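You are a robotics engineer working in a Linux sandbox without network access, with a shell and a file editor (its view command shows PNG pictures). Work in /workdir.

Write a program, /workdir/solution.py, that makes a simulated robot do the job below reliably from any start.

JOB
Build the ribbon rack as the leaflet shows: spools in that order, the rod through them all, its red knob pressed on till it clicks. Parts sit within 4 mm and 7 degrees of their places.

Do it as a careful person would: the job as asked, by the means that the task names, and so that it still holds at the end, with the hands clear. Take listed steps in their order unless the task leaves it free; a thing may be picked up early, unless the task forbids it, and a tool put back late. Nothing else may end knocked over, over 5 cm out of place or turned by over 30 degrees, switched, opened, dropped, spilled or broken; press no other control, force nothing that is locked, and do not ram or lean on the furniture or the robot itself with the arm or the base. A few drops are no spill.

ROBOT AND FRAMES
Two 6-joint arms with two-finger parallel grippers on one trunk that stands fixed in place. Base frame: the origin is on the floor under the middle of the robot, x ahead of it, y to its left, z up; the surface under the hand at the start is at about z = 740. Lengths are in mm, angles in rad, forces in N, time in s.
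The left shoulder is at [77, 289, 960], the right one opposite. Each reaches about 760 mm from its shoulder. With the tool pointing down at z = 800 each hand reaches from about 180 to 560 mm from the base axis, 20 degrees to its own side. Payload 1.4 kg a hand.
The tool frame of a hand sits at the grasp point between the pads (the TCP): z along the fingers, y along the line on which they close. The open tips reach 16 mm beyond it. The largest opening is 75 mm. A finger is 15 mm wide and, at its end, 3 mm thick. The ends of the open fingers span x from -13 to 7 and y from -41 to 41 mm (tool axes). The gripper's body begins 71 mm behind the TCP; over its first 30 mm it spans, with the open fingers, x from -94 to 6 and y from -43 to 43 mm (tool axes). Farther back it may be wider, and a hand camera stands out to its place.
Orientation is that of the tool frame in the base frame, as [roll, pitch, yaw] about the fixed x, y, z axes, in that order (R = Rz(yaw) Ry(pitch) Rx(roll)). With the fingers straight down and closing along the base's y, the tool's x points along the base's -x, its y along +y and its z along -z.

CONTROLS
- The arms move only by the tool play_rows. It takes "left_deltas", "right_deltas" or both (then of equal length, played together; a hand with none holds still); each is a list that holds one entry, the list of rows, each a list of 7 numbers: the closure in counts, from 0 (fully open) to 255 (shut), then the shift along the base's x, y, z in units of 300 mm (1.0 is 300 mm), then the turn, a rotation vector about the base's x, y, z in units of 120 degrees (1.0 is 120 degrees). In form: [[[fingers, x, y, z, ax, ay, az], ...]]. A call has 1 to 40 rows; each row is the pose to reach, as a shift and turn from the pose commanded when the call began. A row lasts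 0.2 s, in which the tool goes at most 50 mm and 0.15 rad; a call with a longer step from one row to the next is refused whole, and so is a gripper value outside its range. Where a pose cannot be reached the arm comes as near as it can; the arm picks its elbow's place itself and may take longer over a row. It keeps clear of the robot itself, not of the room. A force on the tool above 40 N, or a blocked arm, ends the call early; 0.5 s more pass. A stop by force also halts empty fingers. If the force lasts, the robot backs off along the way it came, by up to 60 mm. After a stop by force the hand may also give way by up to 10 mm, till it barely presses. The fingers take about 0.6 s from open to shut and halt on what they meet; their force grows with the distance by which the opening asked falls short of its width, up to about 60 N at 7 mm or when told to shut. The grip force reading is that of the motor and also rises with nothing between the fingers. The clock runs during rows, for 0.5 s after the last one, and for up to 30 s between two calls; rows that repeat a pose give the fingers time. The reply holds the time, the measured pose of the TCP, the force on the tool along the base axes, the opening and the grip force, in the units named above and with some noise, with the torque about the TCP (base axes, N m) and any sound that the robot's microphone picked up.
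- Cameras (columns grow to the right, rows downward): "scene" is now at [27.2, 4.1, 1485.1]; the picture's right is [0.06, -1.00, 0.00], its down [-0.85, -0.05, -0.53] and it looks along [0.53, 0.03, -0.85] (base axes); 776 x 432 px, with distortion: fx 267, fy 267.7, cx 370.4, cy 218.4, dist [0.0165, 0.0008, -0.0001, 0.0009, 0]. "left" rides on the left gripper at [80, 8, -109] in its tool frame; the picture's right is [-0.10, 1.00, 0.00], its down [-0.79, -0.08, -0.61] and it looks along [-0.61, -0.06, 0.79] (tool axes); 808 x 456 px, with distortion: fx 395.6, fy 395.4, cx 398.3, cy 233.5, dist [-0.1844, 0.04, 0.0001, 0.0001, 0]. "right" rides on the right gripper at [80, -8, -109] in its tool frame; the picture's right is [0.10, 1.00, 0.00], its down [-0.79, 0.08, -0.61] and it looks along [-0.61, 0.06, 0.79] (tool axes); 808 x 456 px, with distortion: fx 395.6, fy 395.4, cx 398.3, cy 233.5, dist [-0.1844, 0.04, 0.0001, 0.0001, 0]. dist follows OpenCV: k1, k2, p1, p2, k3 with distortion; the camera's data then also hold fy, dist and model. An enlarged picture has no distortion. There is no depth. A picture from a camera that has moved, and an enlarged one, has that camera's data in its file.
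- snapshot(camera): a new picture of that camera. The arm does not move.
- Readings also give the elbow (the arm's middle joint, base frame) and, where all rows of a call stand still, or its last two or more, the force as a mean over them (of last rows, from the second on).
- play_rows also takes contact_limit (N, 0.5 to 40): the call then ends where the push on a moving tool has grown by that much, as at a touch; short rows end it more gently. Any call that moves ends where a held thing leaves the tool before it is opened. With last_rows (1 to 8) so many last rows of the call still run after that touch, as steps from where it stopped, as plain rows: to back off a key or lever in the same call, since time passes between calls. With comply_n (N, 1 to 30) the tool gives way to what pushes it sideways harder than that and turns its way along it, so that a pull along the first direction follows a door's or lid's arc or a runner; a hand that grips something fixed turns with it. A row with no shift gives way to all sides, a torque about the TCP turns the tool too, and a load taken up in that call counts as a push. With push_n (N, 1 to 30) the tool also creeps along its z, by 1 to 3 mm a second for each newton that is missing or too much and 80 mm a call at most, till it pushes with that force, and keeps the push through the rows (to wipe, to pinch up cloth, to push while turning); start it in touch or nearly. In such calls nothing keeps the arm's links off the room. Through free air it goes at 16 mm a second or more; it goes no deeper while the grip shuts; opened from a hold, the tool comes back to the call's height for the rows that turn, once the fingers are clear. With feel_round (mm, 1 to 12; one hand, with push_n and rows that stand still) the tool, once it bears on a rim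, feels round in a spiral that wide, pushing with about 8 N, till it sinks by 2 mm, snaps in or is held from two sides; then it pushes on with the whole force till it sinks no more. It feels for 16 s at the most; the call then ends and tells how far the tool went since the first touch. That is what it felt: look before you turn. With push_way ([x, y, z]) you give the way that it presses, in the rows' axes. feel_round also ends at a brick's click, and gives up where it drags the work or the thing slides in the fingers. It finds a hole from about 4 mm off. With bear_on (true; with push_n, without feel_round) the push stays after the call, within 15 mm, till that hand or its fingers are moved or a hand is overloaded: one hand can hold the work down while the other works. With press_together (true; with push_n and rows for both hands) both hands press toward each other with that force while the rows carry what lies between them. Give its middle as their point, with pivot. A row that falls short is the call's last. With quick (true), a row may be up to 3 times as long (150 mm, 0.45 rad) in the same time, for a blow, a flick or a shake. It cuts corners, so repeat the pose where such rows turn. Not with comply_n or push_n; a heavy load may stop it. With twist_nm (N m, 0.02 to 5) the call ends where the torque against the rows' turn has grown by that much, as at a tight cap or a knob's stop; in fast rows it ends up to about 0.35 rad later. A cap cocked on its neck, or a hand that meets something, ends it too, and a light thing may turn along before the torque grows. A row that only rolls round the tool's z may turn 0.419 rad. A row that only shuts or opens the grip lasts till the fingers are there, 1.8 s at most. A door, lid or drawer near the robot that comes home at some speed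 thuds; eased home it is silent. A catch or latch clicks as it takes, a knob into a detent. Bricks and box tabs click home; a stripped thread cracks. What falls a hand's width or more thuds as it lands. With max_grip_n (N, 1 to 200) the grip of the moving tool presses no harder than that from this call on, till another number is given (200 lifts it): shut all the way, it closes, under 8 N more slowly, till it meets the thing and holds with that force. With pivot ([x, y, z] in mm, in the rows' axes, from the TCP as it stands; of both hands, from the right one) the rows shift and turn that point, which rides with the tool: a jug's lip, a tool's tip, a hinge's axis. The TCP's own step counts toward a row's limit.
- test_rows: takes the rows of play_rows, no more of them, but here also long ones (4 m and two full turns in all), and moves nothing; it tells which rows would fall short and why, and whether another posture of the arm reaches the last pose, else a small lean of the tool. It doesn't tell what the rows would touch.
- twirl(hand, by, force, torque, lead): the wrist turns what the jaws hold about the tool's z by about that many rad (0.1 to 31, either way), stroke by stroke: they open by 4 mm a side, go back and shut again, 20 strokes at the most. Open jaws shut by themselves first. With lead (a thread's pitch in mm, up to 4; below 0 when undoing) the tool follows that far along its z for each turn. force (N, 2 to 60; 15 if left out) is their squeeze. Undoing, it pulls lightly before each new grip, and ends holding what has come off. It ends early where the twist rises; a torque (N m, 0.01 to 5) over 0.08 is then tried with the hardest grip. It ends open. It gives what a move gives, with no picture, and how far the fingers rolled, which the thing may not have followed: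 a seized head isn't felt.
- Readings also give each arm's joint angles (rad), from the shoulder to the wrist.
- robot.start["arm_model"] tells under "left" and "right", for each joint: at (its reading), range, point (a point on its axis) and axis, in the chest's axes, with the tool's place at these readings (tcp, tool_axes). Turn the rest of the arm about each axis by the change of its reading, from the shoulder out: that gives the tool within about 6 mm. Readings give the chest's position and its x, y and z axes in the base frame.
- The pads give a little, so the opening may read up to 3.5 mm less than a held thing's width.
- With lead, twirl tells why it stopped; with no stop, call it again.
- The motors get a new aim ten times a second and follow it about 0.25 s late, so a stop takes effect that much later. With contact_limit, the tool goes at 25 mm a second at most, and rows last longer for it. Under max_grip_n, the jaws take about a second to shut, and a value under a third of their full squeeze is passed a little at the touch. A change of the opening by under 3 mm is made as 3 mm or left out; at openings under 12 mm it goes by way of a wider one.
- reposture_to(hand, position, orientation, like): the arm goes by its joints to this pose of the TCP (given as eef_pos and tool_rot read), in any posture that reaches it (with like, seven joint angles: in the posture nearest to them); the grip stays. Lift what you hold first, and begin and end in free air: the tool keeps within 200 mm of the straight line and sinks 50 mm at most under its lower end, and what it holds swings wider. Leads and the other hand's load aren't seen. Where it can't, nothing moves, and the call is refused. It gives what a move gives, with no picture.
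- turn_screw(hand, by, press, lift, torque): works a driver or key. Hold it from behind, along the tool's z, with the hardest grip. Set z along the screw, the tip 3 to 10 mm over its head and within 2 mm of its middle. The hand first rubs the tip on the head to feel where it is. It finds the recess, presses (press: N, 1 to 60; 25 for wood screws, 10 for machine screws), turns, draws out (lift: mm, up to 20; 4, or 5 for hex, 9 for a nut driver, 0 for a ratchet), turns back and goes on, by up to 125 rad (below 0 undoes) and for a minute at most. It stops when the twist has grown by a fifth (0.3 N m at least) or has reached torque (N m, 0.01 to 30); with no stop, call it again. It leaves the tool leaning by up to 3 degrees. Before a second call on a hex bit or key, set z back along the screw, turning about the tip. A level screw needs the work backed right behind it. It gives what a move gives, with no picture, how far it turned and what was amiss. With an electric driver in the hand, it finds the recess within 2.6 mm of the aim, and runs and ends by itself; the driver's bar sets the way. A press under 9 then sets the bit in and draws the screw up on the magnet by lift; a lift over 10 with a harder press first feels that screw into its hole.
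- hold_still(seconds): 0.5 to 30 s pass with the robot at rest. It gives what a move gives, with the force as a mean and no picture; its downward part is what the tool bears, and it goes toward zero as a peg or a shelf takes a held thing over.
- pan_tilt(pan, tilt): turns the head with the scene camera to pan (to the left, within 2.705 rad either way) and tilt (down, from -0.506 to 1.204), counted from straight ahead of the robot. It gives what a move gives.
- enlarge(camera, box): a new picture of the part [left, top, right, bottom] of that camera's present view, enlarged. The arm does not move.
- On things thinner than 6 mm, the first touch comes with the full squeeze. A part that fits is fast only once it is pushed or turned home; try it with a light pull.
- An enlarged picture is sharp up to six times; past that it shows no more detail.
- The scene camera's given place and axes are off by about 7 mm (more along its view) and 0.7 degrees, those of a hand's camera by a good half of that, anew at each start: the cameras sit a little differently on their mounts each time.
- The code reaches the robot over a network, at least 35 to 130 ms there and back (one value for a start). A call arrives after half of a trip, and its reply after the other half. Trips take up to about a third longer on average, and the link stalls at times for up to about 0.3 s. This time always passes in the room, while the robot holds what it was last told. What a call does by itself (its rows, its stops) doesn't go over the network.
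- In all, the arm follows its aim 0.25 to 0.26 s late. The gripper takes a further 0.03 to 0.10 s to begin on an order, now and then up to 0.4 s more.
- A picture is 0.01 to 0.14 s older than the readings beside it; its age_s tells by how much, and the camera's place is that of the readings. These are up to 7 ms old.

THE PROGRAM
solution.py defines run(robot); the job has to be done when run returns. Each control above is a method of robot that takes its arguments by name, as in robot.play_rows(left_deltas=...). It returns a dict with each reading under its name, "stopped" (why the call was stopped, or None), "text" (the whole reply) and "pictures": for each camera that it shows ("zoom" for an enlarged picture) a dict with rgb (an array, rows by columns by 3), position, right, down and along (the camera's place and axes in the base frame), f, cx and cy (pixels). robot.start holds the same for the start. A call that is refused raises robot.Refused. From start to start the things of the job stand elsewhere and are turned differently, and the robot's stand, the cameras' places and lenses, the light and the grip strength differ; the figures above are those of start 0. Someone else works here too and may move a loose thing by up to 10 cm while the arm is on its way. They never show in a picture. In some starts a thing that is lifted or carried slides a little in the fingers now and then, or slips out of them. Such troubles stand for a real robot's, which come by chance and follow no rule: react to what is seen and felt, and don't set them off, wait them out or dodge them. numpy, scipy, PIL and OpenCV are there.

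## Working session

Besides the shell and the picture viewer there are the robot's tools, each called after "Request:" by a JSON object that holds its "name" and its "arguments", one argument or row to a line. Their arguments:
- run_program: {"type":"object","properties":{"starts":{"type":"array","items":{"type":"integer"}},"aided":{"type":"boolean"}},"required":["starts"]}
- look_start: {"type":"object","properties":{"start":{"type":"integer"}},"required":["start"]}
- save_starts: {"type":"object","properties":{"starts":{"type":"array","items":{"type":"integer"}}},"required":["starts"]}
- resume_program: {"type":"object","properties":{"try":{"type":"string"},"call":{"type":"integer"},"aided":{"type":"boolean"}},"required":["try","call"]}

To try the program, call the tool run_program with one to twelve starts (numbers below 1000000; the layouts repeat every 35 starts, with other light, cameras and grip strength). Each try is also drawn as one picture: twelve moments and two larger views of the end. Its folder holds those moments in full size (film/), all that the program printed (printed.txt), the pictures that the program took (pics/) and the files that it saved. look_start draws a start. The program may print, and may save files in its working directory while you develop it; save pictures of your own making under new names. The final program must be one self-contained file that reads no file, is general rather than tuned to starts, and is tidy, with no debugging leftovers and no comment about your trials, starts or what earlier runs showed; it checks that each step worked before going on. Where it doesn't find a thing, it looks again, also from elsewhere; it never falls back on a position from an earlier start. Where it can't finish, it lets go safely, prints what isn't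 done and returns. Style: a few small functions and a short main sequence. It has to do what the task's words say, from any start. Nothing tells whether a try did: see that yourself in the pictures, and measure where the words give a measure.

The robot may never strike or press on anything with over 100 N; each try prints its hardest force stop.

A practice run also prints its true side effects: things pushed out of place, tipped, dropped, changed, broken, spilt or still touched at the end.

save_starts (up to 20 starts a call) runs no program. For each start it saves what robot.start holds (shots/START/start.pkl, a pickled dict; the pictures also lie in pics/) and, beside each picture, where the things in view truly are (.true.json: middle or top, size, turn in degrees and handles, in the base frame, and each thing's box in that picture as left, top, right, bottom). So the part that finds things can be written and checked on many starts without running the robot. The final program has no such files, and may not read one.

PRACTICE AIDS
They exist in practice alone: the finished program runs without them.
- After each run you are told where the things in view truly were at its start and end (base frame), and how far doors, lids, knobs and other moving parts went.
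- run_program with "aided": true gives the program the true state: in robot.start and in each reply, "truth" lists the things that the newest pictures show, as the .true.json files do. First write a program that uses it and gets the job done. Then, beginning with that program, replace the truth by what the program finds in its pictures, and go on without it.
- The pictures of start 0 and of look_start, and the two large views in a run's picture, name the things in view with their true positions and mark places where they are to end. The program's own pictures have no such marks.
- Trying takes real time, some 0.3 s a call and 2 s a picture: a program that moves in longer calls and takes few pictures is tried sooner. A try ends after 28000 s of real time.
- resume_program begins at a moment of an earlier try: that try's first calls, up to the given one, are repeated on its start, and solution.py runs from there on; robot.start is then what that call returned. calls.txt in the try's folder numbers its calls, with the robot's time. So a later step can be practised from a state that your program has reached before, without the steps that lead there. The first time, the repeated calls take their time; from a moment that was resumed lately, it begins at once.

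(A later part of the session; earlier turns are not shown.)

```bash
cd /workdir && cat src/g_handling.py
```

```text
# ---------------------------------------------------------------- picking and placing

SLIDE = (1.5, .3, 1.5, .7, 3, .7)         # how far a load may have slid in the fingers, in tool axes
LOOSE_GRIPS = np.array([grip((0, 0, 0), yaw, tilt) @ shift(z=-back) for back in (0, 5, 10)
                        for tilt in (0, 90, -90, 20, -20, 70, -70, 110, -110, -45, -40) for yaw in (0, 180)])
Plan = namedtuple('Plan', 'effort hand turn grip place opening')


def effort(cell, hand, poses, opening, but=None, floor=TRAY):
    """How hard the tool's poses are to reach and how near they come to things; without bound if they fail."""
    shape = gripper_shape(opening)
    points = np.vstack([shape.corners, shape.points[::6], box(range(-95, 8, 17), range(-56, 57, 16), (-60,)), (88, 0, -120)])
    radii = np.where(points[:, 0] > 50, 13, 0)
    cost = np.full(poses.shape[:-2], np.inf)
    some = (poses[..., 2, 2] < -.5) & (abs(poses[..., 2, 1]) < .4)
    if some.any():
        world = apply(poses[some], points)
        heights = world[..., 2] - radii - floor
        room = heights[:, points[:, 2] < -20].min(axis=1) - (RIM - TRAY)
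        for other, T in [(part.shape, part.pose) for part in cell.known(but) if part.parent is not hand] + cell.holders:
            room = np.minimum(room, (other.distance(apply(inv(T), world)) - radii).min(axis=1))
        cost[some] = np.where(np.minimum(room, heights.min(axis=1)) > 1, 5 / room, np.inf)
        cost[some] += hand.strain(poses[some]) + hand.strain(shift(z=60) @ poses[some])
    return cost


def choose(cell, hand, part, grips, opening, places, detours=0., floor=TRAY):
    """The easiest plan for picking the part with one of the grips and taking it to one of the places."""
    turns = part.turns[:1] if part is cell.base else part.turns
    picks, drops = part.pose @ turns[:, None, None] @ grips, np.array(places)[:, None] @ grips
    cost = effort(cell, hand, picks, opening, part, min(TRAY, apply(part.pose, part.shape.corners)[:, 2].min()))
    cost = cost + effort(cell, hand, drops, opening, part, floor) + np.reshape(detours, (-1, 1))
    cost += np.linspace(0, 1, len(grips)) + 20 * abs(picks[..., 2, 1] - drops[..., 2, 1])
    i, j, k = np.unravel_index(cost.argmin(), cost.shape)
    return Plan(cost[i, j, k], hand, turns[i], grips[k], places[j], opening)


def confirm(cell, camera, part, reach=12):
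    if not cell.look(camera, part, reach):
        raise Trouble(f'the {part.name} is not where it was expected')


def fetch(cell, hand, part, hold, opening):
    """Goes to the part in stages, with a look at each, and grips it."""
    hand.jaws(opening)
    goal = part.pose @ hold
    aside = np.array([shift(*90 * unit(Z - goal[:3, 2])) @ goal @ shift(y=y) for y in (-35, 35)])
    hand.travel(aside[hand.strain(aside).argmin()])
    part.doubt((6, 6, 0, 0, 0, 3))
    confirm(cell, hand, part, 25)
    hand.move(shift(z=35) @ part.pose @ hold)
    confirm(cell, hand, part)
    hand.move(part.pose @ hold, speed=10)
    confirm(cell, hand, part)
    for _ in range(3):
        if norm(gap(part.pose @ hold, hand.pose)[:3]) > 1.2:
            hand.move(part.pose @ hold, speed=10)
            cell.look(hand, part)
    hand.jaws(0)
    if not -4.5 < hand.opening - part.shape.width(hold) < 4:
        hand.jaws(opening)
        raise Trouble(f'the grip on the {part.name} missed')
    part.put(hand, inv(hand.pose) @ part.pose, (1, 1, 1, 2, 2, 2), PAD)
    hand.load, hand.source = part, hand.pose


def release(hand, opening, parent=None):
    part, pose = hand.load, hand.load.pose
    hand.load = hand.way_out = None
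    hand.jaws(opening)
    part.put(parent, pose if parent is None else inv(parent.pose) @ pose, (1, 1, 1, 2, 2, 2))


def lift(cell, part, plan, height):
    if plan.effort == np.inf:
        raise Trouble(f'the {part.name} is out of reach')
    part.local = part.local @ plan.turn
    fetch(cell, plan.hand, part, plan.grip, plan.opening)
    plan.hand.move(shift(z=height) @ plan.hand.pose, speed=10)


def relay(cell, part, grips, places, detours):
    """Moves a part, with either hand, to the place on the table that takes the least effort and detour."""
    opening = min(75, part.shape.width(grips[0]) + 24)
    plan = min((choose(cell, hand, part, grips, opening, places, detours, TABLE) for hand in cell.hands),
               key=lambda plan: plan.effort)
    lift(cell, part, plan, 35)
    hand = plan.hand
    hand.travel(carrying(hand, shift(z=35) @ plan.place), hand.pose[2, 3] if part is cell.base else CLEAR)
    check_load(cell, hand)
    hand.move(carrying(hand, shift(z=8) @ plan.place), speed=12)
    hand.press(carrying(hand, shift(z=-2) @ plan.place), 8)
    release(hand, opening)
    part.put(None, plan.place, (3, 3, .3, .1, .1, 2) if part is cell.base else (5, 5, 1, 2, 2, 3))
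    hand.move(shift(z=60) @ hand.pose, speed=15)
    confirm(cell, hand, part)
    cell.park(hand)
    confirm(cell, cell.head, part)


def tidy(cell, part):
    """Puts a part that lies badly down beside the rack, turned as nearly as can be as the rack takes it."""
    cell.park(*cell.hands)
    spots = apply(cell.base.pose, box((-60, 0, 60), (-100, 100), (0,)))
    places = np.concatenate([part.lying(spot, TABLE) for spot in spots])
    feet = apply(places, box(*np.linspace(part.shape.corners.min(axis=0) - 15, part.shape.corners.max(axis=0) + 15, 7).T))
    places = places[(cell.bare(feet) & (cell.base.shape.distance(apply(inv(cell.base.pose), feet)) > 0)).all(axis=1)]
    if not len(places):
        raise Trouble(f'there is no room to put the {part.name} down')
    turned = norm([gap(places @ symmetry, cell.base.pose)[:, 3:] for symmetry in part.turns], axis=2).min(axis=0)
    relay(cell, part, shift(*part.middle) @ LOOSE_GRIPS, places, 6 * turned)


def pick(cell, hand, part, grips, opening, place):
    """Picks a part up so that the hand can take it to its place. Its holder stays an obstacle of the part's size."""
    holder = part.shape, part.pose
    for _ in range(3):
        plan = choose(cell, hand, part, grips, opening, [place])
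        if plan.effort < 40:
            lift(cell, part, plan, 25)
            cell.holders.append(holder)
            return
        tidy(cell, part)
    raise Trouble(f'the {part.name} does not come to lie well')


def put_back(cell, hand):
    hand.travel(shift(z=20) @ hand.source)
    hand.press(shift(z=-3) @ hand.source, 8)
    release(hand, hand.opening + 20)
    cell.park(hand)


def carrying(hand, pose):
    """The tool's pose that brings its load to a pose."""
    return pose @ inv(hand.load.local)


def steer(cell, hand, place, within):
    """Moves the load toward a place in the rack's frame, again and again till it rests near enough."""
    for _ in range(5):
        hand.move(carrying(hand, cell.base.pose @ place), speed=10)
        if (abs(offset(cell, hand.load, place)[:3]) < within).all():
            return


def regard(cell, part, cameras, needed=True):
    """Looks at the base and a part with each camera, and tells whether one of them showed both."""
    seen = np.array([(cell.look(camera, cell.base), cell.look(camera, part)) for camera in cameras])
    both = seen.all(axis=1).any()
    if not seen[:, 0].any() or needed and not both:
        raise Trouble(f'the {part.name} and the base are not both to be seen')
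    return both


def check_load(cell, hand):
    """Finds how the load sits in the fingers after it was carried."""
    for factor in (1, 4):
        hand.load.doubt(np.multiply(factor, SLIDE), PAD)
        if cell.look(hand, hand.load, 10 + 2 * factor):
            return
    raise Trouble(f'the {hand.load.name} is not to be seen in the {hand.side} hand')


def verify(cell, part, place, cameras):
    """Checks that a part that was let go sits in its place; if it does not, it counts as loose again."""
    if not regard(cell, part, cameras, needed=False) or norm(offset(cell, part, place)[:3]) > 3:
        part.put(None, part.pose, SLIDE)
        raise Trouble(f'the {part.name} did not stay in its place')


def line_up(cell, hand, place, cameras, within):
    """Brings the load to a place in the rack's frame, looking at both till they agree."""
    for _ in range(4):
        steer(cell, hand, place, np.multiply(within, .8))
        regard(cell, hand.load, cameras)
        error = offset(cell, hand.load, place)
        if (abs(error[:3]) < within).all() and norm(error[3:]) < .02:
            return


def offset(cell, part, place):
    """How far a part is from its place in the rack, in the rack's axes."""
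    return gap(inv(cell.base.pose) @ part.pose, place)


def watch(cell, hand, point, yaws, tilts, distance, aside=0):
    """Takes a hand to where its camera has a free view of the point."""
    poses = np.array([grip(point, yaw, tilt) @ shift(0, aside, -distance) for yaw in yaws for tilt in tilts])
    cost = effort(cell, hand, poses, 75) + np.linspace(0, 1, len(poses))
    if cost.min() < np.inf:
        hand.travel(poses[cost.argmin()])
    return cost.min() < np.inf
```

```bash
cd /workdir && cat src/h_steps.py src/z_main.py
```

```text
# ---------------------------------------------------------------- the steps

BASE_GRIPS = np.array([grip((0, 0, 25.5), yaw, tilt) for tilt in (0, 10, 20, -15, 30) for yaw in (0, 180)])
END_GRIPS = np.array([grip((0, 0, 9), 90, tilt) for tilt in (15, 25, 35, 5, 45)])
SPOOL_GRIPS = np.array([turn(X, lean) @ grip((0, 0, 1), 0, tilt) for lean in (0, 8, -8) for tilt in (15, 5, 25)])
SHAFT_GRIPS = np.array([grip((-58, 0, z), 180, tilt) for z in (0, 4) for tilt in (40, 35, 30)])
HEAD_GRIP = grip((-ROD - 11.5, 0, 0), 0, 42)
KNOB_GRIPS = np.array([grip((12.3, 0, 0), 0, tilt) for tilt in (-42, -28, -15)])
ROCKING = np.repeat([(3.5, 0), (-3.5, 0), (0, 3), (0, -3), (0, 0)], 2, axis=0)


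def get_ready(cell):
    """Takes the hands out of the head's view, checks their cameras and reads the leaflet."""
    cell.park(*cell.hands)
    for hand in cell.hands:
        if not hand.calibrate():
            raise Trouble(f'the {hand.side} camera does not show the fingers')
    cell.head.aim(0., 1.)
    cell.read_leaflet()


def label_votes(cell, camera):
    """Positive if the camera sees the label on the base's side of -y, or none on the other."""
    eye = apply(inv(cell.base.pose), camera.eye[:3, 3])
    side = np.sign(eye[1])
    facing = (abs(eye[1]) - 44) / norm(eye)
    if facing < .2:
        return 0.
    middle, flanks = (apply(cell.base.pose, box(xs, (44 * side,), (7, 9, 11))) for xs in (range(-26, 27, 2), (-50, -45, -40, 40, 45, 50)))
    view = cell.view(camera, flanks, 10)
    redness = [np.median(view.colours(points)[:, 0]) + 1. for points in (middle, flanks)]
    return facing * side * np.clip(redness[0] / redness[1] - .85, -.12, .12)


def study_base(cell):
    """Looks at the base from several sides, which shows each arm's error and the label's side."""
    votes = label_votes(cell, cell.head)
    for hand, side in ((cell.right, 1), (cell.left, -1)):
        for yaw, tilt, aside in ((40, 25, 0), (65, 15, 70), (10, 30, -70)):
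            if watch(cell, hand, cell.base.centre, side * (yaw + np.array([0, 15, -15])), tilt + np.arange(0, 25, 8), 170, side * aside):
                confirm(cell, hand, cell.base, 45)
                votes += label_votes(cell, hand)
        cell.park(hand)
    if votes < 0:
        cell.base.local = cell.base.local @ turn(Z, 180)


def end_place(side):
    return shift(side * SLOT, 0, AXIS)


def spool_place(k):
    return shift((k - 1.5) * PITCH, 0, AXIS)


def work_place(cell):
    """A free spot between the trays, label toward the robot, where both hands reach all of the rack."""
    cell.overview()
    front = np.mean([spool.centre[0] for spool in cell.spools]) - 75
    spots = np.array([shift(x, y, TABLE + FEET) @ turn(Z, yaw) for x in np.arange(max(front, 380), max(front, 380) + 50, 20)
                      for y in range(-100, 170, 8) for yaw in (-90, -80, -70)])
    free = np.zeros(len(spots))
    for margin in range(12, 50, 4):
        footprint = box(np.linspace(-85 - margin, 85 + margin, 25), np.linspace(-44 - margin / 2, 44 + margin / 2, 9), (0,))
        free += cell.bare(apply(spots, footprint)).all(axis=1)
    spots, free = spots[free > 0], free[free > 0]
    if not len(spots):
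        raise Trouble('there is no room for the rack')
    cost = 6 / free + .02 * abs(heading(spots[:, :2, 0].T) + 90)
    for hand, poses in ((cell.right, end_place(-1) @ END_GRIPS), (cell.left, spool_place(3) @ SPOOL_GRIPS[:3]),
                        (cell.left, shift(-70, 0, AXIS) @ HEAD_GRIP[None]), (cell.right, shift(65, 0, AXIS) @ KNOB_GRIPS[:1])):
        poses = np.concatenate(spots[:, None] @ poses)
        cost += (hand.strain(poses) + hand.strain(shift(z=70) @ poses)).reshape(len(spots), -1).min(axis=1)
    if cost.min() == np.inf:
        raise Trouble('the free room is out of reach')
    return spots[cost.argmin()]


def set_base(cell):
    """Sets the base where both hands can work on it, with the label toward the robot."""
    base = cell.base
    if base.parent is not None:
        put_back(cell, base.parent)
        cell.survey()
    place = work_place(cell)
    for _ in range(6):
        error = gap(place, base.pose)
        if norm(error[:2]) > 10 or abs(error[5]) > .07:
            relay(cell, base, BASE_GRIPS, [place, *shift(20) @ place @ turn(Z, [50, -50])], (0, 5, 5))
        elif label_votes(cell, cell.head) < 0:
            base.local = base.local @ turn(Z, 180)
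        else:
            return
    raise Trouble('the base does not stay where it is put')


def press_home(cell, hand, place):
    """Presses the load down into its place; where it catches on an edge, rocks it from side to side."""
    hand.press(carrying(hand, cell.base.pose @ shift(z=-8) @ place), 32)
    for _ in range(6):
        if offset(cell, hand.load, place)[2] < .5:
            break
        hand.play([shift(*cell.base.pose[:3, :3] @ (x, y, -1.5)) @ hand.aim for x, y in ROCKING], contact_limit=40)
    hand.ease()


def fit_end(cell, side):
    """The right hand presses an end into a slot, while the left camera watches."""
    hand, other, place = cell.right, cell.left, end_place(side)
    if any(end.parent is cell.base and side * end.local[0, 3] > 0 for end in cell.ends):
        return
    cell.park(other)
    end = hand.load or max((end for end in cell.ends if end.parent is None), key=lambda end: end.centre[1])
    if not hand.load:
        pick(cell, hand, end, END_GRIPS, 36, cell.base.pose @ place)
    hand.travel(carrying(hand, cell.base.pose @ shift(z=40) @ place))
    yaw = heading(cell.base.pose[:2, 0])
    second = watch(cell, other, apply(cell.base.pose, place[:3, 3]), yaw + np.array([20, 35, 5]), (42, 35), 260)
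    cameras = [other, hand] if second else [hand]
    check_load(cell, hand)
    regard(cell, end, cameras)
    line_up(cell, hand, shift(z=16) @ place, cameras, (.5, .8, 1.5))
    press_home(cell, hand, place)
    end.doubt((1.5, .3, 3, .7, 3, .7), PAD)
    regard(cell, end, cameras)
    if offset(cell, end, place)[2] > 1.5:
        raise Trouble('the end did not go into its slot')
    release(hand, 30, cell.base)
    hand.move(shift(z=45) @ hand.pose, speed=12)
    verify(cell, end, place, cameras)


def fit_spool(cell, k):
    """The left hand lays a spool in its pocket, while the right camera watches."""
    hand, other, spool, place = cell.left, cell.right, cell.spools[k], spool_place(k)
    if spool.parent is cell.base:
        return
    if k == 0:
        cell.park(hand)
    second = watch(cell, other, apply(cell.base.pose, (0, 0, AXIS)), (45, 30, 60), (42, 35), 290)
    cameras = [other, hand] if second else [hand, cell.head]
    if not hand.load:
        pick(cell, hand, spool, SPOOL_GRIPS, 75, cell.base.pose @ place)
    hand.travel(carrying(hand, cell.base.pose @ shift(z=75) @ place))
    check_load(cell, hand)
    regard(cell, spool, cameras)
    inward = shift((2.5, 1, 1, -1.8)[k])
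    line_up(cell, hand, shift(z=60) @ inward @ place, cameras, (1, 2, 2))
    hand.move(carrying(hand, cell.base.pose @ shift(z=35) @ inward @ place), speed=8)
    line_up(cell, hand, shift(z=21) @ place, cameras, (.7, 1.5, 2))
    hand.press(carrying(hand, cell.base.pose @ shift(z=-1) @ place), 10)
    if offset(cell, spool, place)[2] > 3:
        raise Trouble(f'the {spool.name} did not go into its pocket')
    release(hand, 68, cell.base)
    spool.put(cell.base, place, (.5, .5, .5, 1, 1, 1))
    hand.move(shift(z=70) @ hand.pose, speed=12)
    verify(cell, spool, place, cameras)


def take_rod(cell):
    """The right hand brings the rod, and the left hand takes it by the head."""
    rod, left, right = cell.rod, cell.left, cell.right
    cell.park(left)
    meeting = shift(340, -50, 900) @ turn(Z, -90)
    if not right.load:
        pick(cell, right, rod, SHAFT_GRIPS, 36, meeting)
    right.travel(carrying(right, meeting))
    check_load(cell, right)
    cell.look(cell.head, rod)
    fetch(cell, left, rod, HEAD_GRIP, 45)
    left.source, right.load = carrying(left, cell.base.pose @ shift(TIP, -90, 9)), None
    right.jaws(45)
    right.move(right.pose @ shift(z=-50))


def rod_place(tip):
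    return shift(tip, 0, AXIS)


def fit_rod(cell):
    """The left hand pushes the rod through the ends and the spools, while the right camera watches."""
    rod, hand, other = cell.rod, cell.left, cell.right
    if rod.parent is cell.base:
        return
    if not hand.load:
        take_rod(cell)
    cell.park(other)
    hand.travel(carrying(hand, cell.base.pose @ shift(z=30) @ rod_place(-85)))
    second = watch(cell, other, apply(cell.base.pose, (-70, 0, AXIS)), (15, 30, 0, 45), (42, 35), 260)
    cameras = [hand, other if second else cell.head]
    check_load(cell, hand)
    regard(cell, rod, cameras)
    line_up(cell, hand, rod_place(-68), cameras, (2, .6, .6))
    hand.way_out = carrying(hand, cell.base.pose @ rod_place(-90))
    for tip in (-45, -5, 45, 65, TIP + 1):
        hand.press(carrying(hand, cell.base.pose @ rod_place(tip)), 10)
        cell.base.doubt((3, 3, 0, 0, 0, 2))
        rod.doubt((1, .3, 1, 1, 1, 1), PAD)
        regard(cell, rod, cameras, needed=False)
        if offset(cell, rod, rod_place(tip))[0] < -8:
            raise Trouble('the rod does not go through')
    release(hand, 45, cell.base)
    rod.put(cell.base, rod_place(TIP), (1.5, .3, .3, .2, .2, .2))
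    hand.move(hand.pose @ shift(z=-50), speed=12)


def bring_knob(cell):
    """The right hand brings the knob before the rod's tip, while the left camera watches from the side."""
    knob, hand, other = cell.knob, cell.right, cell.left
    if not hand.load:
        pick(cell, hand, knob, KNOB_GRIPS, 45, cell.base.pose @ rod_place(TIP + 22))
    hand.travel(carrying(hand, cell.base.pose @ shift(z=25) @ rod_place(TIP + 22)))
    yaws = heading(cell.base.pose[:2, 0]) + np.array([50, 35, 65])
    second = watch(cell, other, apply(cell.base.pose, (TIP, 0, AXIS)), yaws, (42, 35), 260)
    cameras = [other if second else cell.head, hand]
    check_load(cell, hand)
    cell.base.doubt((2, 2, 0, 0, 0, 1))
    regard(cell, knob, cameras)
    line_up(cell, hand, rod_place(TIP + 8), cameras, (2, .7, .7))


def slip_on(cell):
    """Slips the knob over the rod's tip; where it catches, draws back and comes a little higher or lower."""
    hand, other, end = cell.right, cell.left, max(cell.ends, key=lambda end: end.local[0, 3])
    rod = inv(other.pose) @ cell.rod.pose
    hand.way_out = carrying(hand, cell.base.pose @ rod_place(TIP + 22))
    for lift in (.4, 1.2, -.4, 2, .4, -1.2):
        end.doubt((0, 1, .7, 0, 0, 0))
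        regard(cell, end, [hand])
        before = shift(TIP + 4, end.local[1, 3], end.local[2, 3] + lift)
        line_up(cell, hand, before, [hand], (2, .5, .5))
        for _ in range(2):
            hand.press(carrying(hand, cell.base.pose @ shift(-15) @ before), 8)
            move_both(cell, [other.aim, hand.reading])
            cell.base.doubt((1, 1, 0, 0, 0, .5))
            regard(cell, cell.knob, [hand])
            confirm(cell, other, cell.base)
            depth = apply(inv(hand.load.pose) @ other.pose, rod[:3, 3])[0]
            log('DEPTH', lift, depth, hand.force, other.force, end.local[:3, 3], offset(cell, cell.knob, before))
            if depth > 6:
                return
        hand.move(carrying(hand, cell.base.pose @ before), speed=6)
    raise Trouble('the knob does not go on the rod')


def move_both(cell, readings):
    paths = [path([hand.aim, reading], 10) for hand, reading in zip(cell.hands, readings)]
    count = max(map(len, paths)) + 2
    reply = cell.robot.play_rows(**{hand.side + '_deltas': hand.rows((poses + poses[-1:] * count)[:count])
                                    for hand, poses in zip(cell.hands, paths)})
    for hand, reading in zip(cell.hands, readings):
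        hand.arrive(reply, reading, False)
    return reply


def squeeze(cell):
    """Presses the knob on while the left hand keeps the rod's head against the rack; tells whether it clicked."""
    left, right, along = cell.left, cell.right, cell.base.pose[:3, 0]
    starts, replies = [hand.reading for hand in cell.hands], []

    def clicked():
        return any(sound in str(reply.get('heard')) for reply in replies for sound in ('snap', 'click'))
    while len(replies) < 35 and not clicked() and max(norm(left.force), norm(right.force)) < 34:
        behind = gap(starts[0], left.reading)[:3] @ along - .25 * left.force @ along
        replies.append(move_both(cell, [left.leaning(along, np.clip(2 + .7 * behind, 0, 4), starts[0]),
                                        right.leaning(-along, 2, starts[1])]))
        if replies[-1]['stopped']:
            break
    for _ in range(2):
        replies.append(move_both(cell, [hand.reading for hand in cell.hands]))
    return clicked()


def take_hold(cell, hand, part, hold):
    """Grips the rod's head or the knob where it sits on the rack."""
    hand.jaws(45)
    hand.travel(part.pose @ hold @ shift(z=-50))
    for back in (15, 0, 0):
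        regard(cell, part, [hand], needed=False)
        hand.move(part.pose @ hold @ shift(z=-back), speed=10)
    hand.jaws(0)
    if not 17 < hand.opening < 24:
        raise Trouble(f'the grip on the {part.name} missed')


def fit_knob(cell):
    """The left hand holds the rod's head, and the right one presses the knob on till it clicks."""
    knob, hand, other = cell.knob, cell.right, cell.left
    if knob.parent is not cell.base:
        bring_knob(cell)
    take_hold(cell, other, cell.rod, HEAD_GRIP)
    if hand.load:
        slip_on(cell)
    else:
        take_hold(cell, hand, knob, KNOB_GRIPS[0])
    clicked = squeeze(cell)
    hand.load = hand.way_out = None
    knob.put(cell.base, rod_place(TIP - 12), (2, .3, .3, .5, .5, .5))
    cell.base.doubt((3, 3, 0, 0, 0, 2))
    hand.jaws(45)
    hand.move(hand.pose @ shift(z=-50), speed=12)
    other.press(shift(*6 * cell.base.pose[:3, 0]) @ other.pose, 8)
    other.jaws(45)
    other.move(other.pose @ shift(z=-50), speed=12)
    if not clicked:
        verify(cell, knob, rod_place(TIP - 11), [hand])
        raise Trouble('the knob did not click')


def inspect(cell):
    """Looks the finished rack over, with the hands out of the way."""
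    cell.park(*cell.hands)
    places = [end_place(np.sign(end.local[0, 3])) for end in cell.ends] + [spool_place(k) for k in range(4)]
    for part, place in zip(cell.ends + cell.spools + [cell.knob], places + [rod_place(TIP - 12)]):
        part.doubt((1.5, 1, 1, 1, 1, 1))
        regard(cell, part, [cell.head])
        if norm(offset(cell, part, place)[:3]) > 4:
            raise Trouble(f'the {part.name} is not in its place')


# ---------------------------------------------------------------- the job

TRIES = 5


def get_clear(cell):
    """Takes the hands away from whatever they touch; they keep only what they carry."""
    for hand in cell.hands:
        hand.ease()
        hand.doubt(4)
        if hand.load and hand.opening < 4:
            release(hand, 40)
        elif not hand.load and hand.closure > 250:
            hand.jaws(hand.opening + 20)
        if hand.way_out is not None:
            hand.move(hand.way_out, speed=6)
            hand.way_out = None
    cell.park(*sorted(cell.hands, key=lambda hand: -hand.pose[2, 3]))


def recover(cell):
    get_clear(cell)
    cell.survey()


def give_up(cell):
    """Puts down what the hands carry and takes them out of the way."""
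    get_clear(cell)
    for hand in cell.hands:
        if hand.load:
            put_back(cell, hand)


def attempt(cell, step, *arguments):
    for k in range(TRIES):
        try:
            if k:
                recover(cell)
            step(cell, *arguments)
            return True
        except (Trouble, cell.robot.Refused) as trouble:
            print(f'Trouble: {trouble}.')
    return False


def run(robot):
    cell = Cell(robot)
    steps = [('read the leaflet', get_ready), ('find the parts', Cell.survey), ('find the label', study_base),
             ('set the base', set_base), ('first end', fit_end, 1), ('second end', fit_end, -1),
             *[(f'spool {k + 1}', fit_spool, k) for k in range(4)], ('rod', fit_rod), ('knob', fit_knob), ('last look', inspect)]
    for k, (_, *step) in enumerate(steps):
        if not attempt(cell, *step):
            print('Not done: ' + ', '.join(name for name, *_ in steps[k:]) + '.')
            attempt(cell, give_up)
            return
```

```bash
cd /workdir && cat src/a_geometry.py src/b_shapes.py src/c_pictures.py
```

```text
"""Builds the ribbon rack: the ends into the base, the spools in the leaflet's order, the rod, the knob.

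Each part is known as an edge model. A look lays that model on a picture, which corrects both the
part's pose and the error of the arm that carries the camera. Lengths are in mm. Poses are 4 x 4
matrices; a motion is a shift followed by a rotation vector; a spread is in mm and degrees.
The rack's own frame has x from the rod's head to the knob, and the label on the side of -y.
"""
import copy
from collections import namedtuple

import cv2
import numpy as np
from scipy.spatial import ConvexHull
from scipy.spatial.transform import Rotation

inv, norm = np.linalg.inv, np.linalg.norm
X, Y, Z = np.eye(3)

TABLE, TRAY, RIM = 740., 746., 758.       # heights of the table, a tray's floor and its rim
CLEAR = 895.                              # height at which a hand and its load pass over everything
FEET, AXIS = 2., 46.                      # height of the base's feet, and of the rod's axis above them
SLOT, PITCH = 59., 28.25                  # half the distance of the ends; distance of the spools
ROD, HEAD = 141., 17.                     # lengths of the rod's shaft and head
TIP = ROD - SLOT - 4                      # where the rod's tip is when its head lies against the rack
PAD = np.array([-1.5, 0, 9])              # the middle of the pads in the tool frame


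class Trouble(Exception):
    """A step went wrong and may be tried again."""


# ---------------------------------------------------------------- poses

def twist(motion):
    motion = np.asarray(motion, float)
    T = np.tile(np.eye(4), motion.shape[:-1] + (1, 1))
    T[..., :3, :3], T[..., :3, 3] = Rotation.from_rotvec(motion[..., 3:]).as_matrix(), motion[..., :3]
    return T


def shift(x=0., y=0., z=0.):
    return twist([x, y, z, 0, 0, 0])


def turn(axis, degrees):
    return twist(np.multiply.outer(np.radians(degrees), np.r_[0, 0, 0, axis]))


def gap(goal, T):
    """The motion, along the parent's axes and about T's origin, that takes T to the goal."""
    R = goal[..., :3, :3] @ np.swapaxes(T[..., :3, :3], -1, -2)
    return np.concatenate([goal[..., :3, 3] - T[..., :3, 3], Rotation.from_matrix(R).as_rotvec()], axis=-1)


def nudge(T, motion):
    """The inverse of gap."""
    return twist(motion + np.r_[T[:3, 3], 0, 0, 0]) @ shift(*-T[:3, 3]) @ T


def path(poses, step, swing=.1):
    """Straight ways from each pose to the next, in steps of at most so many mm and rad."""
    steps = []
    for start, goal in zip(poses, poses[1:]):
        way = gap(goal, start)
        n = int(max(norm(way[:3]) / step, norm(way[3:]) / swing)) + 1
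        steps += [nudge(start, way * k / n) for k in range(1, n + 1)]
    return steps


def adjoint(T):
    """Carries small motions from the frame T to its parent."""
    R = T[:3, :3]
    return np.block([[R, np.cross(T[:3, 3], R.T).T], [0 * R, R]])


def apply(T, points):
    """The points as seen from the parent of a pose, or of each of many poses."""
    return np.asarray(points, float) @ np.swapaxes(T[..., :3, :3], -1, -2) + (T[:, None] if T.ndim > 2 else T)[..., :3, 3]


def unit(v):
    return v / np.maximum(norm(v, axis=-1, keepdims=True), 1e-9)


def angle(a, b):
    return np.degrees(np.arccos(np.clip(unit(a) @ unit(b), -1, 1)))


def heading(v):
    return np.degrees(np.arctan2(v[1], v[0]))


def grip(point, yaw, tilt):
    """The tool's pose with the pads at a point: fingers down, leaning toward the camera's side by tilt."""
    return shift(*point) @ turn(Z, yaw) @ turn(Y, 180 - tilt) @ shift(*-PAD)


def camera_pose(picture):
    T = shift(*picture['position'])
    T[:3, :3] = Rotation.from_matrix(np.transpose([picture[k] for k in ('right', 'down', 'along')])).as_matrix()
    return T


# ---------------------------------------------------------------- the shapes of the parts

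def box(xs, ys, zs):
    return np.array([(x, y, z) for x in xs for y in ys for z in zs], float)


class Shape:
    """Edges that show in pictures, and convex solids that hide them. Round parts lie along x."""
    SPACING = 1.5

    def __init__(self):
        self.points = self.ways = self.corners = np.zeros((0, 3))
        self.tubes, self.solids = [], []

    def steps(self, length, least=1):
        n = max(least, round(length / self.SPACING))
        return (np.arange(n) + .5) / n

    def add(self, points, ways):
        self.points, self.ways = np.vstack([self.points, points]), np.vstack([self.ways, ways])

    def line(self, *corners):
        corners = np.array(corners, float)
        for a, b in zip(corners, corners[1:]):
            t = self.steps(norm(b - a))
            self.add(a + np.outer(t, b - a), np.outer(t * 0 + 1, unit(b - a)))

    def ring(self, x, r, arc=2 * np.pi):
        a = arc * self.steps(arc * r, 28)
        self.add(np.c_[0 * a + x, r * np.cos(a), r * np.sin(a)], np.c_[0 * a, -np.sin(a), np.cos(a)])

    def tube(self, x0, x1, r):
        self.tubes.append((x0 + (x1 - x0) * self.steps(abs(x1 - x0), 2), r))

    def solid(self, corners):
        self.corners = np.vstack([self.corners, corners])
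        self.solids.append(np.unique(ConvexHull(corners).equations.round(4), axis=0))

    def turned(self, *profile):
        a = np.linspace(0, 2 * np.pi, 20, endpoint=False)
        self.solid(np.vstack([np.c_[0 * a + x, r * np.cos(a), r * np.sin(a)] for x, r in profile]))

    def edges(self, eye):
        """Points and directions of all edges, with the outlines of tubes as seen from the eye."""
        points, ways = [self.points], [self.ways]
        for x, r in self.tubes:
            for side in (1, -1):
                a = np.arctan2(eye[2], eye[1]) + side * np.arccos(r / max(r, norm(eye[1:])))
                points.append(np.c_[x, 0 * x + r * np.cos(a), 0 * x + r * np.sin(a)])
                ways.append(np.tile(X, (len(x), 1)))
        return np.vstack(points), np.vstack(ways)

    def hides(self, points, eye, grow):
        hidden = np.zeros(len(points), bool)
        for planes in self.solids:
            a = points @ planes[:, :3].T + planes[:, 3] - grow
            b = planes[:, :3] @ eye + planes[:, 3] - grow
            t = a / np.where(abs(a - b) < 1e-9, 1e-9, a - b)
            enter = np.where(a > 0, np.where(b > 0, 2, t), 0).max(axis=1)
            hidden |= enter < np.where((b > 0) & (a <= 0), t, 1).min(axis=1)
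        return hidden

    def width(self, hold):
        """How far apart the fingers are when they hold the shape in this way."""
        between = box((-6, -3, 0, 3, 6), np.arange(-40, 40, .25), (-6, -3, 0, 3, 6))
        inside = between[self.distance(apply(hold, PAD + between)) < 0, 1]
        return inside.max(initial=0) - inside.min(initial=0)

    def distance(self, points):
        return np.min([(points @ planes[:, :3].T + planes[:, 3]).max(axis=-1) for planes in self.solids], axis=0)


def base_shape():
    s = Shape()
    s.solid(box((-85, 85), (-44, 44), (0, 16)))
    s.solid(box((-70, 70), (-30, 30), (-FEET, 0)))
    for z in (0, 16):
        s.line((-85, -44, z), (85, -44, z), (85, 44, z), (-85, 44, z), (-85, -44, z))
    for a in (1, -1):
        rail = [(a * 28.75, 16), (a * 28.75, 29.6), (a * 23.7, 29.6), (a * 8.1, 18.65)]
        s.solid([(x, y, z) for x in (-53.6, 53.6) for y, z in rail + [(a * 8.1, 16)]])
        for y, z in rail:
            s.line((-53.6, y, z), (53.6, y, z))
        for x in (53.9, 64.2):
            s.line((a * x, -44, 16), (a * x, 44, 16))
        for b in (1, -1):
            s.line((a * 85, b * 44, 0), (a * 85, b * 44, 16))
            s.line((a * 54.8, b * 44, 16), (a * 54.8, b * 21.1, 16), (a * 63.3, b * 21.1, 16), (a * 63.3, b * 44, 16))
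            s.line(*[(b * 53.6, y, z) for y, z in rail])
    for x in (-PITCH, 0, PITCH):
        s.solid(np.vstack([box((x - 1.55, x + 1.55), (-22, 22), (16, 34)), box((x,), (-19, 19), (36,))]))
        s.line((x, -19, 36), (x, 19, 36))
        for a in (1, -1):
            s.line(*[(x + a * 1.55, y, z) for y, z in ((-22, 28.6), (-22, 34), (22, 34), (22, 28.6))])
            s.line((x - 1.55, a * 22, 34), (x + 1.55, a * 22, 34))
    return s


def end_shape():
    s = Shape()
    arch = [(28 * np.cos(a), 28 * np.sin(a)) for a in np.linspace(0, np.pi, 15)]
    s.solid([(x, y, z) for x in (-4, 4) for y, z in arch + [(28, -30), (-28, -30)]])
    s.solid(box((-4, 4), (-20, 20), (-42, -30)))
    s.tube(-4, 4, 28)
    foot = [(28, 0), (28, -30), (20, -30), (20, -42), (-20, -42), (-20, -30), (-28, -30), (-28, 0)]
    for a in (1, -1):
        s.ring(a * 4, 28, np.pi)
        s.ring(a * 4, 5.35)
        s.line(*[(a * 4, y, z) for y, z in foot])
        for y, z in ((28, -30), (20, -42)):
            s.line((-4, a * y, z), (4, a * y, z))
    return s


def spool_shape():
    s = Shape()
    s.turned((-10.35, 25.2), (10.35, 25.2))
    s.tube(-10.35, 10.35, 25.2)
    for a in (1, -1):
        s.turned((a * 10.35, 27), (a * 12, 27))
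        for x, r in ((12, 27), (10.35, 27), (10.35, 25.2), (12, 18.4), (12, 11.25), (12, 7.5)):
            s.ring(a * x, r)
    return s


def rod_shape():
    """The origin is at the tip."""
    s = Shape()
    shaft, head = [(0, 3), (-2, 5)], [(-ROD, 9), (-ROD - 2, 11), (-ROD - HEAD + 3, 11), (-ROD - HEAD, 8)]
    s.turned(*shaft, (-ROD, 5))
    s.turned(*head)
    s.tube(-2, -ROD, 5)
    s.tube(-ROD - 2, -ROD - HEAD + 3, 11)
    for x, r in shaft + head:
        s.ring(x, r)
    return s


def knob_shape():
    """The origin is at the mouth of the bore."""
    s = Shape()
    s.turned((0, 10.1), (.9, 11), (14, 11), (17, 7.9))
    s.tube(.9, 14, 11)
    for x, r in ((0, 5.23), (.9, 11), (11.35, 11), (14, 11), (17, 7.9)):
        s.ring(x, r)
    return s


def gripper_shape(opening):
    s = Shape()
    s.solid(box((-95, 7), (-58, 58), (-60, -100)))
    s.solid(box((-75, -12), (-32, 32), (-100, -250)))
    for a in (1, -1):
        def finger(*points):
            return [(x, a * (opening / 2 + y), z) for x, y, z in points]
        waist = [(5.5, 0, -11.6), (5.5, 7.6, -11.6), (-31, 0, -11.6), (-31, 5, -11.6)]
        s.solid(finger((5.1, 0, 16), (5.1, 3.2, 16), (-7.8, 0, 14.3), (-7.8, 3.2, 14.3), *waist))
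        s.solid(finger(*waist, *box((6, -75), (0, 30), (-60,)), *box((-95,), (0, 30), (-47, -60))))
        s.line(*finger((5.09, 3.18, 14.47), (5.47, 7.55, -11.57), (5.63, 19.85, -41.3)))
        s.line(*finger((5.09, 0, 15.97), (5.09, 3.18, 15.97)))
        s.line(*finger((5.09, 0, 15.47), (-7.8, 0, 14.26), (-44.1, 1.72, -27.5)))
    return s


# ---------------------------------------------------------------- laying shapes on pictures

GOOD, SURE = .5, .68                      # shares of a part's edges that show where it is seen, and seen well


class View:
    """An undistorted picture, the pose of its camera, and the shapes that may hide something in it."""
    CELL, TURNS = 3, 12

    def __init__(self, picture, T, blockers=(), faint=.008):
        self.rgb, self.T, self.blockers = picture['rgb'], T, blockers
        self.f, self.centre = picture['f'], np.array([picture['cx'], picture['cy']])
        self.size = np.array(self.rgb.shape[1::-1])
        log = cv2.GaussianBlur(np.log(self.rgb.astype(np.float32) + 25), (0, 0), .9)
        log = 2 * log - log.mean(axis=2, keepdims=True)
        self.gx, self.gy = (cv2.Sobel(log, cv2.CV_32F, dx, 1 - dx) / 8 for dx in (1, 0))
        self.faint = max(faint, 3 * np.median(norm(self.gx, axis=2)))
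        self.maps = np.array([self.edge_map(k * np.pi / self.TURNS) for k in range(self.TURNS)])

    def edge_map(self, a):
        """A coarse map of the edges whose normal has the direction a."""
        c = self.clarity(self.gx, self.gy, np.float32(np.cos(a)), np.float32(np.sin(a))) ** 2
        c = cv2.dilate(c / (c + np.float32(self.faint ** 2)), np.ones((3, 3)))
        return cv2.GaussianBlur(cv2.resize(c, tuple(self.size // self.CELL), interpolation=cv2.INTER_AREA), (0, 0), .7)

    @staticmethod
    def clarity(gx, gy, nx, ny):
        across, along = (np.sqrt(np.einsum('...i,...i', g, g)) for g in (gx * nx + gy * ny, gy * nx - gx * ny))
        return np.maximum(across - 1.5 * along, 0)

    def project(self, points):
        P = apply(inv(self.T), points)
        return self.f * P[..., :2] / np.maximum(P[..., 2:], 1) + self.centre

    def cast(self, pixel, height):
        """The point at this height that the pixel shows."""
        ray = self.T[:3, :3] @ np.r_[(pixel - self.centre) / self.f, 1]
        return self.T[:3, 3] + ray * (height - self.T[2, 3]) / ray[2]

    def colours(self, points, mask=None):
        u, v = np.moveaxis(np.clip(self.project(points).round().astype(int), 0, self.size - 1), -1, 0)
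        return (self.rgb if mask is None else mask)[v, u]

    def outline(self, shape, T):
        """The shape's visible edge points, their pixels, and the edges' normals in the picture."""
        eye = self.T[:3, 3]
        points, ways = shape.edges(apply(inv(T), eye))
        points, ways = apply(T, points), ways @ T[:3, :3].T
        uv = self.project(points)
        seen = ((uv > 4) & (uv < self.size - 5)).all(axis=1) & (norm(np.cross(ways, unit(points - eye)), axis=1) > .15)
        for other, pose, grow in [(shape, T, -.12), *self.blockers]:
            if other.solids:
                seen[seen] = ~other.hides(apply(inv(pose), points[seen]), apply(inv(pose), eye), grow)
        way = unit(self.project(points + .1 * ways) - uv)
        return points[seen], uv[seen], np.c_[-way[:, 1], way[:, 0]][seen]

    def crossings(self, uv, normals, reach):
        """The offsets of the picture's edges that cross each normal within reach, and their weights."""
        steps = np.arange(-reach, reach + 1.)
        at = (uv[:, None] + steps[:, None] * normals[:, None]).astype(np.float32)
        gx, gy = (cv2.remap(g, at[..., 0], at[..., 1], cv2.INTER_LINEAR) for g in (self.gx, self.gy))
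        c = self.clarity(gx, gy, normals[:, None, :1], normals[:, None, 1:])
        a, b, d = c[:, :-2], c[:, 1:-1], c[:, 2:]
        peak = (b > a) & (b >= d)
        offsets = steps[1:-1] + np.where(peak, (d - a) / np.maximum(2 * (2 * b - a - d), 1e-9), 0)
        return offsets, peak * b * b / (b * b + self.faint ** 2)

    def slopes(self, points, normals, T):
        """How many pixels the points go along their normals for a small motion of the pose T."""
        P = apply(inv(self.T), points)
        g = (self.f / P[:, 2:] * np.c_[normals, -(normals * P[:, :2]).sum(axis=1) / P[:, 2]]) @ self.T[:3, :3].T
        return np.c_[g, np.cross(points - T[:3, 3], g)]

    def shifts(self, shape, T, reach, count):
        """The pixel shifts within reach (mm) at which the outline matches best, each after its score."""
        points, uv, normals = self.outline(shape, T)
        if len(points) < 12:
            return []
        n = int(reach * self.f / apply(inv(self.T), points.mean(axis=0))[2] / self.CELL) + 1
        maps = np.pad(self.maps, ((0, 0), (n, n + 1), (n, n + 1)))
        kinds = np.round(np.arctan2(normals[:, 1], normals[:, 0]) / np.pi * self.TURNS).astype(int) % self.TURNS
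        some = np.linspace(0, len(uv) - 1, min(len(uv), 250)).astype(int)
        total = sum(maps[k, v:v + 2 * n + 1, u:u + 2 * n + 1] for k, (u, v) in zip(kinds[some], uv[some].astype(int) // self.CELL))
        v, u = np.nonzero(total == cv2.dilate(total, np.ones((5, 5))))
        return [(total[v[i], u[i]] / len(some), (np.array([u[i], v[i]]) - n) * self.CELL)
                for i in np.argsort(-total[v, u])[:count]]

    def fit(self, shape, expected, doubt, T):
        """Slides the shape from T onto the edges; gives the share that match, the pose and its covariance."""
        prior = inv(doubt)
        for blur in (4, 3, 2, 1.4, 1, 1):
            points, uv, normals = self.outline(shape, T)
            if len(points) < 12:
                return 0., T, doubt
            J, (offsets, weights) = self.slopes(points, normals, T), self.crossings(uv, normals, int(3 * blur) + 2)
            step = np.zeros(6)
            for _ in range(5):
                w = weights * np.exp(-.5 * ((offsets - (J @ step)[:, None]) / blur) ** 2)
                total = w.sum(axis=1)
                trust = total / (total + .3) / (4 + blur ** 2)
                H = J.T @ (trust[:, None] * J) + prior
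                step = np.linalg.solve(H, J.T @ (trust * (w * offsets).sum(axis=1) / (total + 1e-9)) - prior @ gap(T, expected))
            T = nudge(T, step)
        surprise = gap(T, expected) @ prior @ gap(T, expected)
        return (w.max(axis=1).sum() - surprise) / len(w), T, inv(H)

    def tinted(self, shape, T, colour):
        """The share of the shape's edges that have the colour beside them."""
        u, v = self.outline(shape, T)[1].round().astype(int).T
        return cv2.dilate(masks(self.rgb)[colour], np.ones((7, 7)))[v, u].sum() / max(len(u), 1)

    def match(self, shape, poses, doubt, reach):
        """Fits near any of the poses, the best first: what fit gives, and that pose."""
        def fits(guesses, count):
            starts = [(score, pixels, T, pose) for T, pose in guesses for score, pixels in self.shifts(shape, T, reach, 3)]
            for _, pixels, T, pose in sorted(starts, key=lambda start: -start[0])[:count]:
                J = self.slopes(np.tile(apply(T, shape.points.mean(axis=0)), (2, 1)), np.eye(2), T)[:, :3]
                way = doubt[:3, :3] @ J.T @ np.linalg.solve(J @ doubt[:3, :3] @ J.T, pixels)
                yield *self.fit(shape, pose, doubt, shift(*way) @ T), pose
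        found = list(fits(zip(poses, poses), 3 if len(poses) == 1 else 6))
        if len(poses) == 1 and all(fit[0] < SURE for fit in found):
            errors = np.random.default_rng(0).multivariate_normal(np.zeros(6), 2 * doubt, 30, check_valid='ignore')
            found += fits([(nudge(poses[0], error), poses[0]) for error in errors], 4)
        return sorted(found, key=lambda fit: -fit[0])


HUES = {'table': (0, 0), 'wood': (.1, .14), 'white': (-.13, -.18), 'blue': (-.23, -.29),
        'red': (.7, -.3), 'yellow': (.03, .7), 'teal': (-.8, -.2), 'purple': (.15, -.8)}


def masks(rgb, table=(170, 142, 114)):
    """Which pixels have which colour; HUES are log(red / green) and log(green / blue), less the table's."""
    log = np.log((cv2.GaussianBlur(rgb.astype(np.float32), (0, 0), .8) + 3) / np.add(table, 3, dtype=np.float32))
    nearest = np.argmin([(log[..., 0] - log[..., 1] - a) ** 2 + (log[..., 1] - log[..., 2] - b) ** 2
                         for a, b in HUES.values()], axis=0)
    found = {name: cv2.medianBlur((nearest == k).astype(np.uint8), 3) for k, name in enumerate(HUES)}
    return found | {'white': cv2.morphologyEx(found['white'], cv2.MORPH_OPEN, np.ones((4, 4)))}


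def blobs(mask):
    """The area and the middle of each patch of a mask, the largest first."""
    _, _, stats, middles = cv2.connectedComponentsWithStats(cv2.morphologyEx(mask, cv2.MORPH_CLOSE, np.ones((3, 3))))
    return sorted(zip(stats[1:, cv2.CC_STAT_AREA], middles[1:]), key=lambda blob: -blob[0])
```

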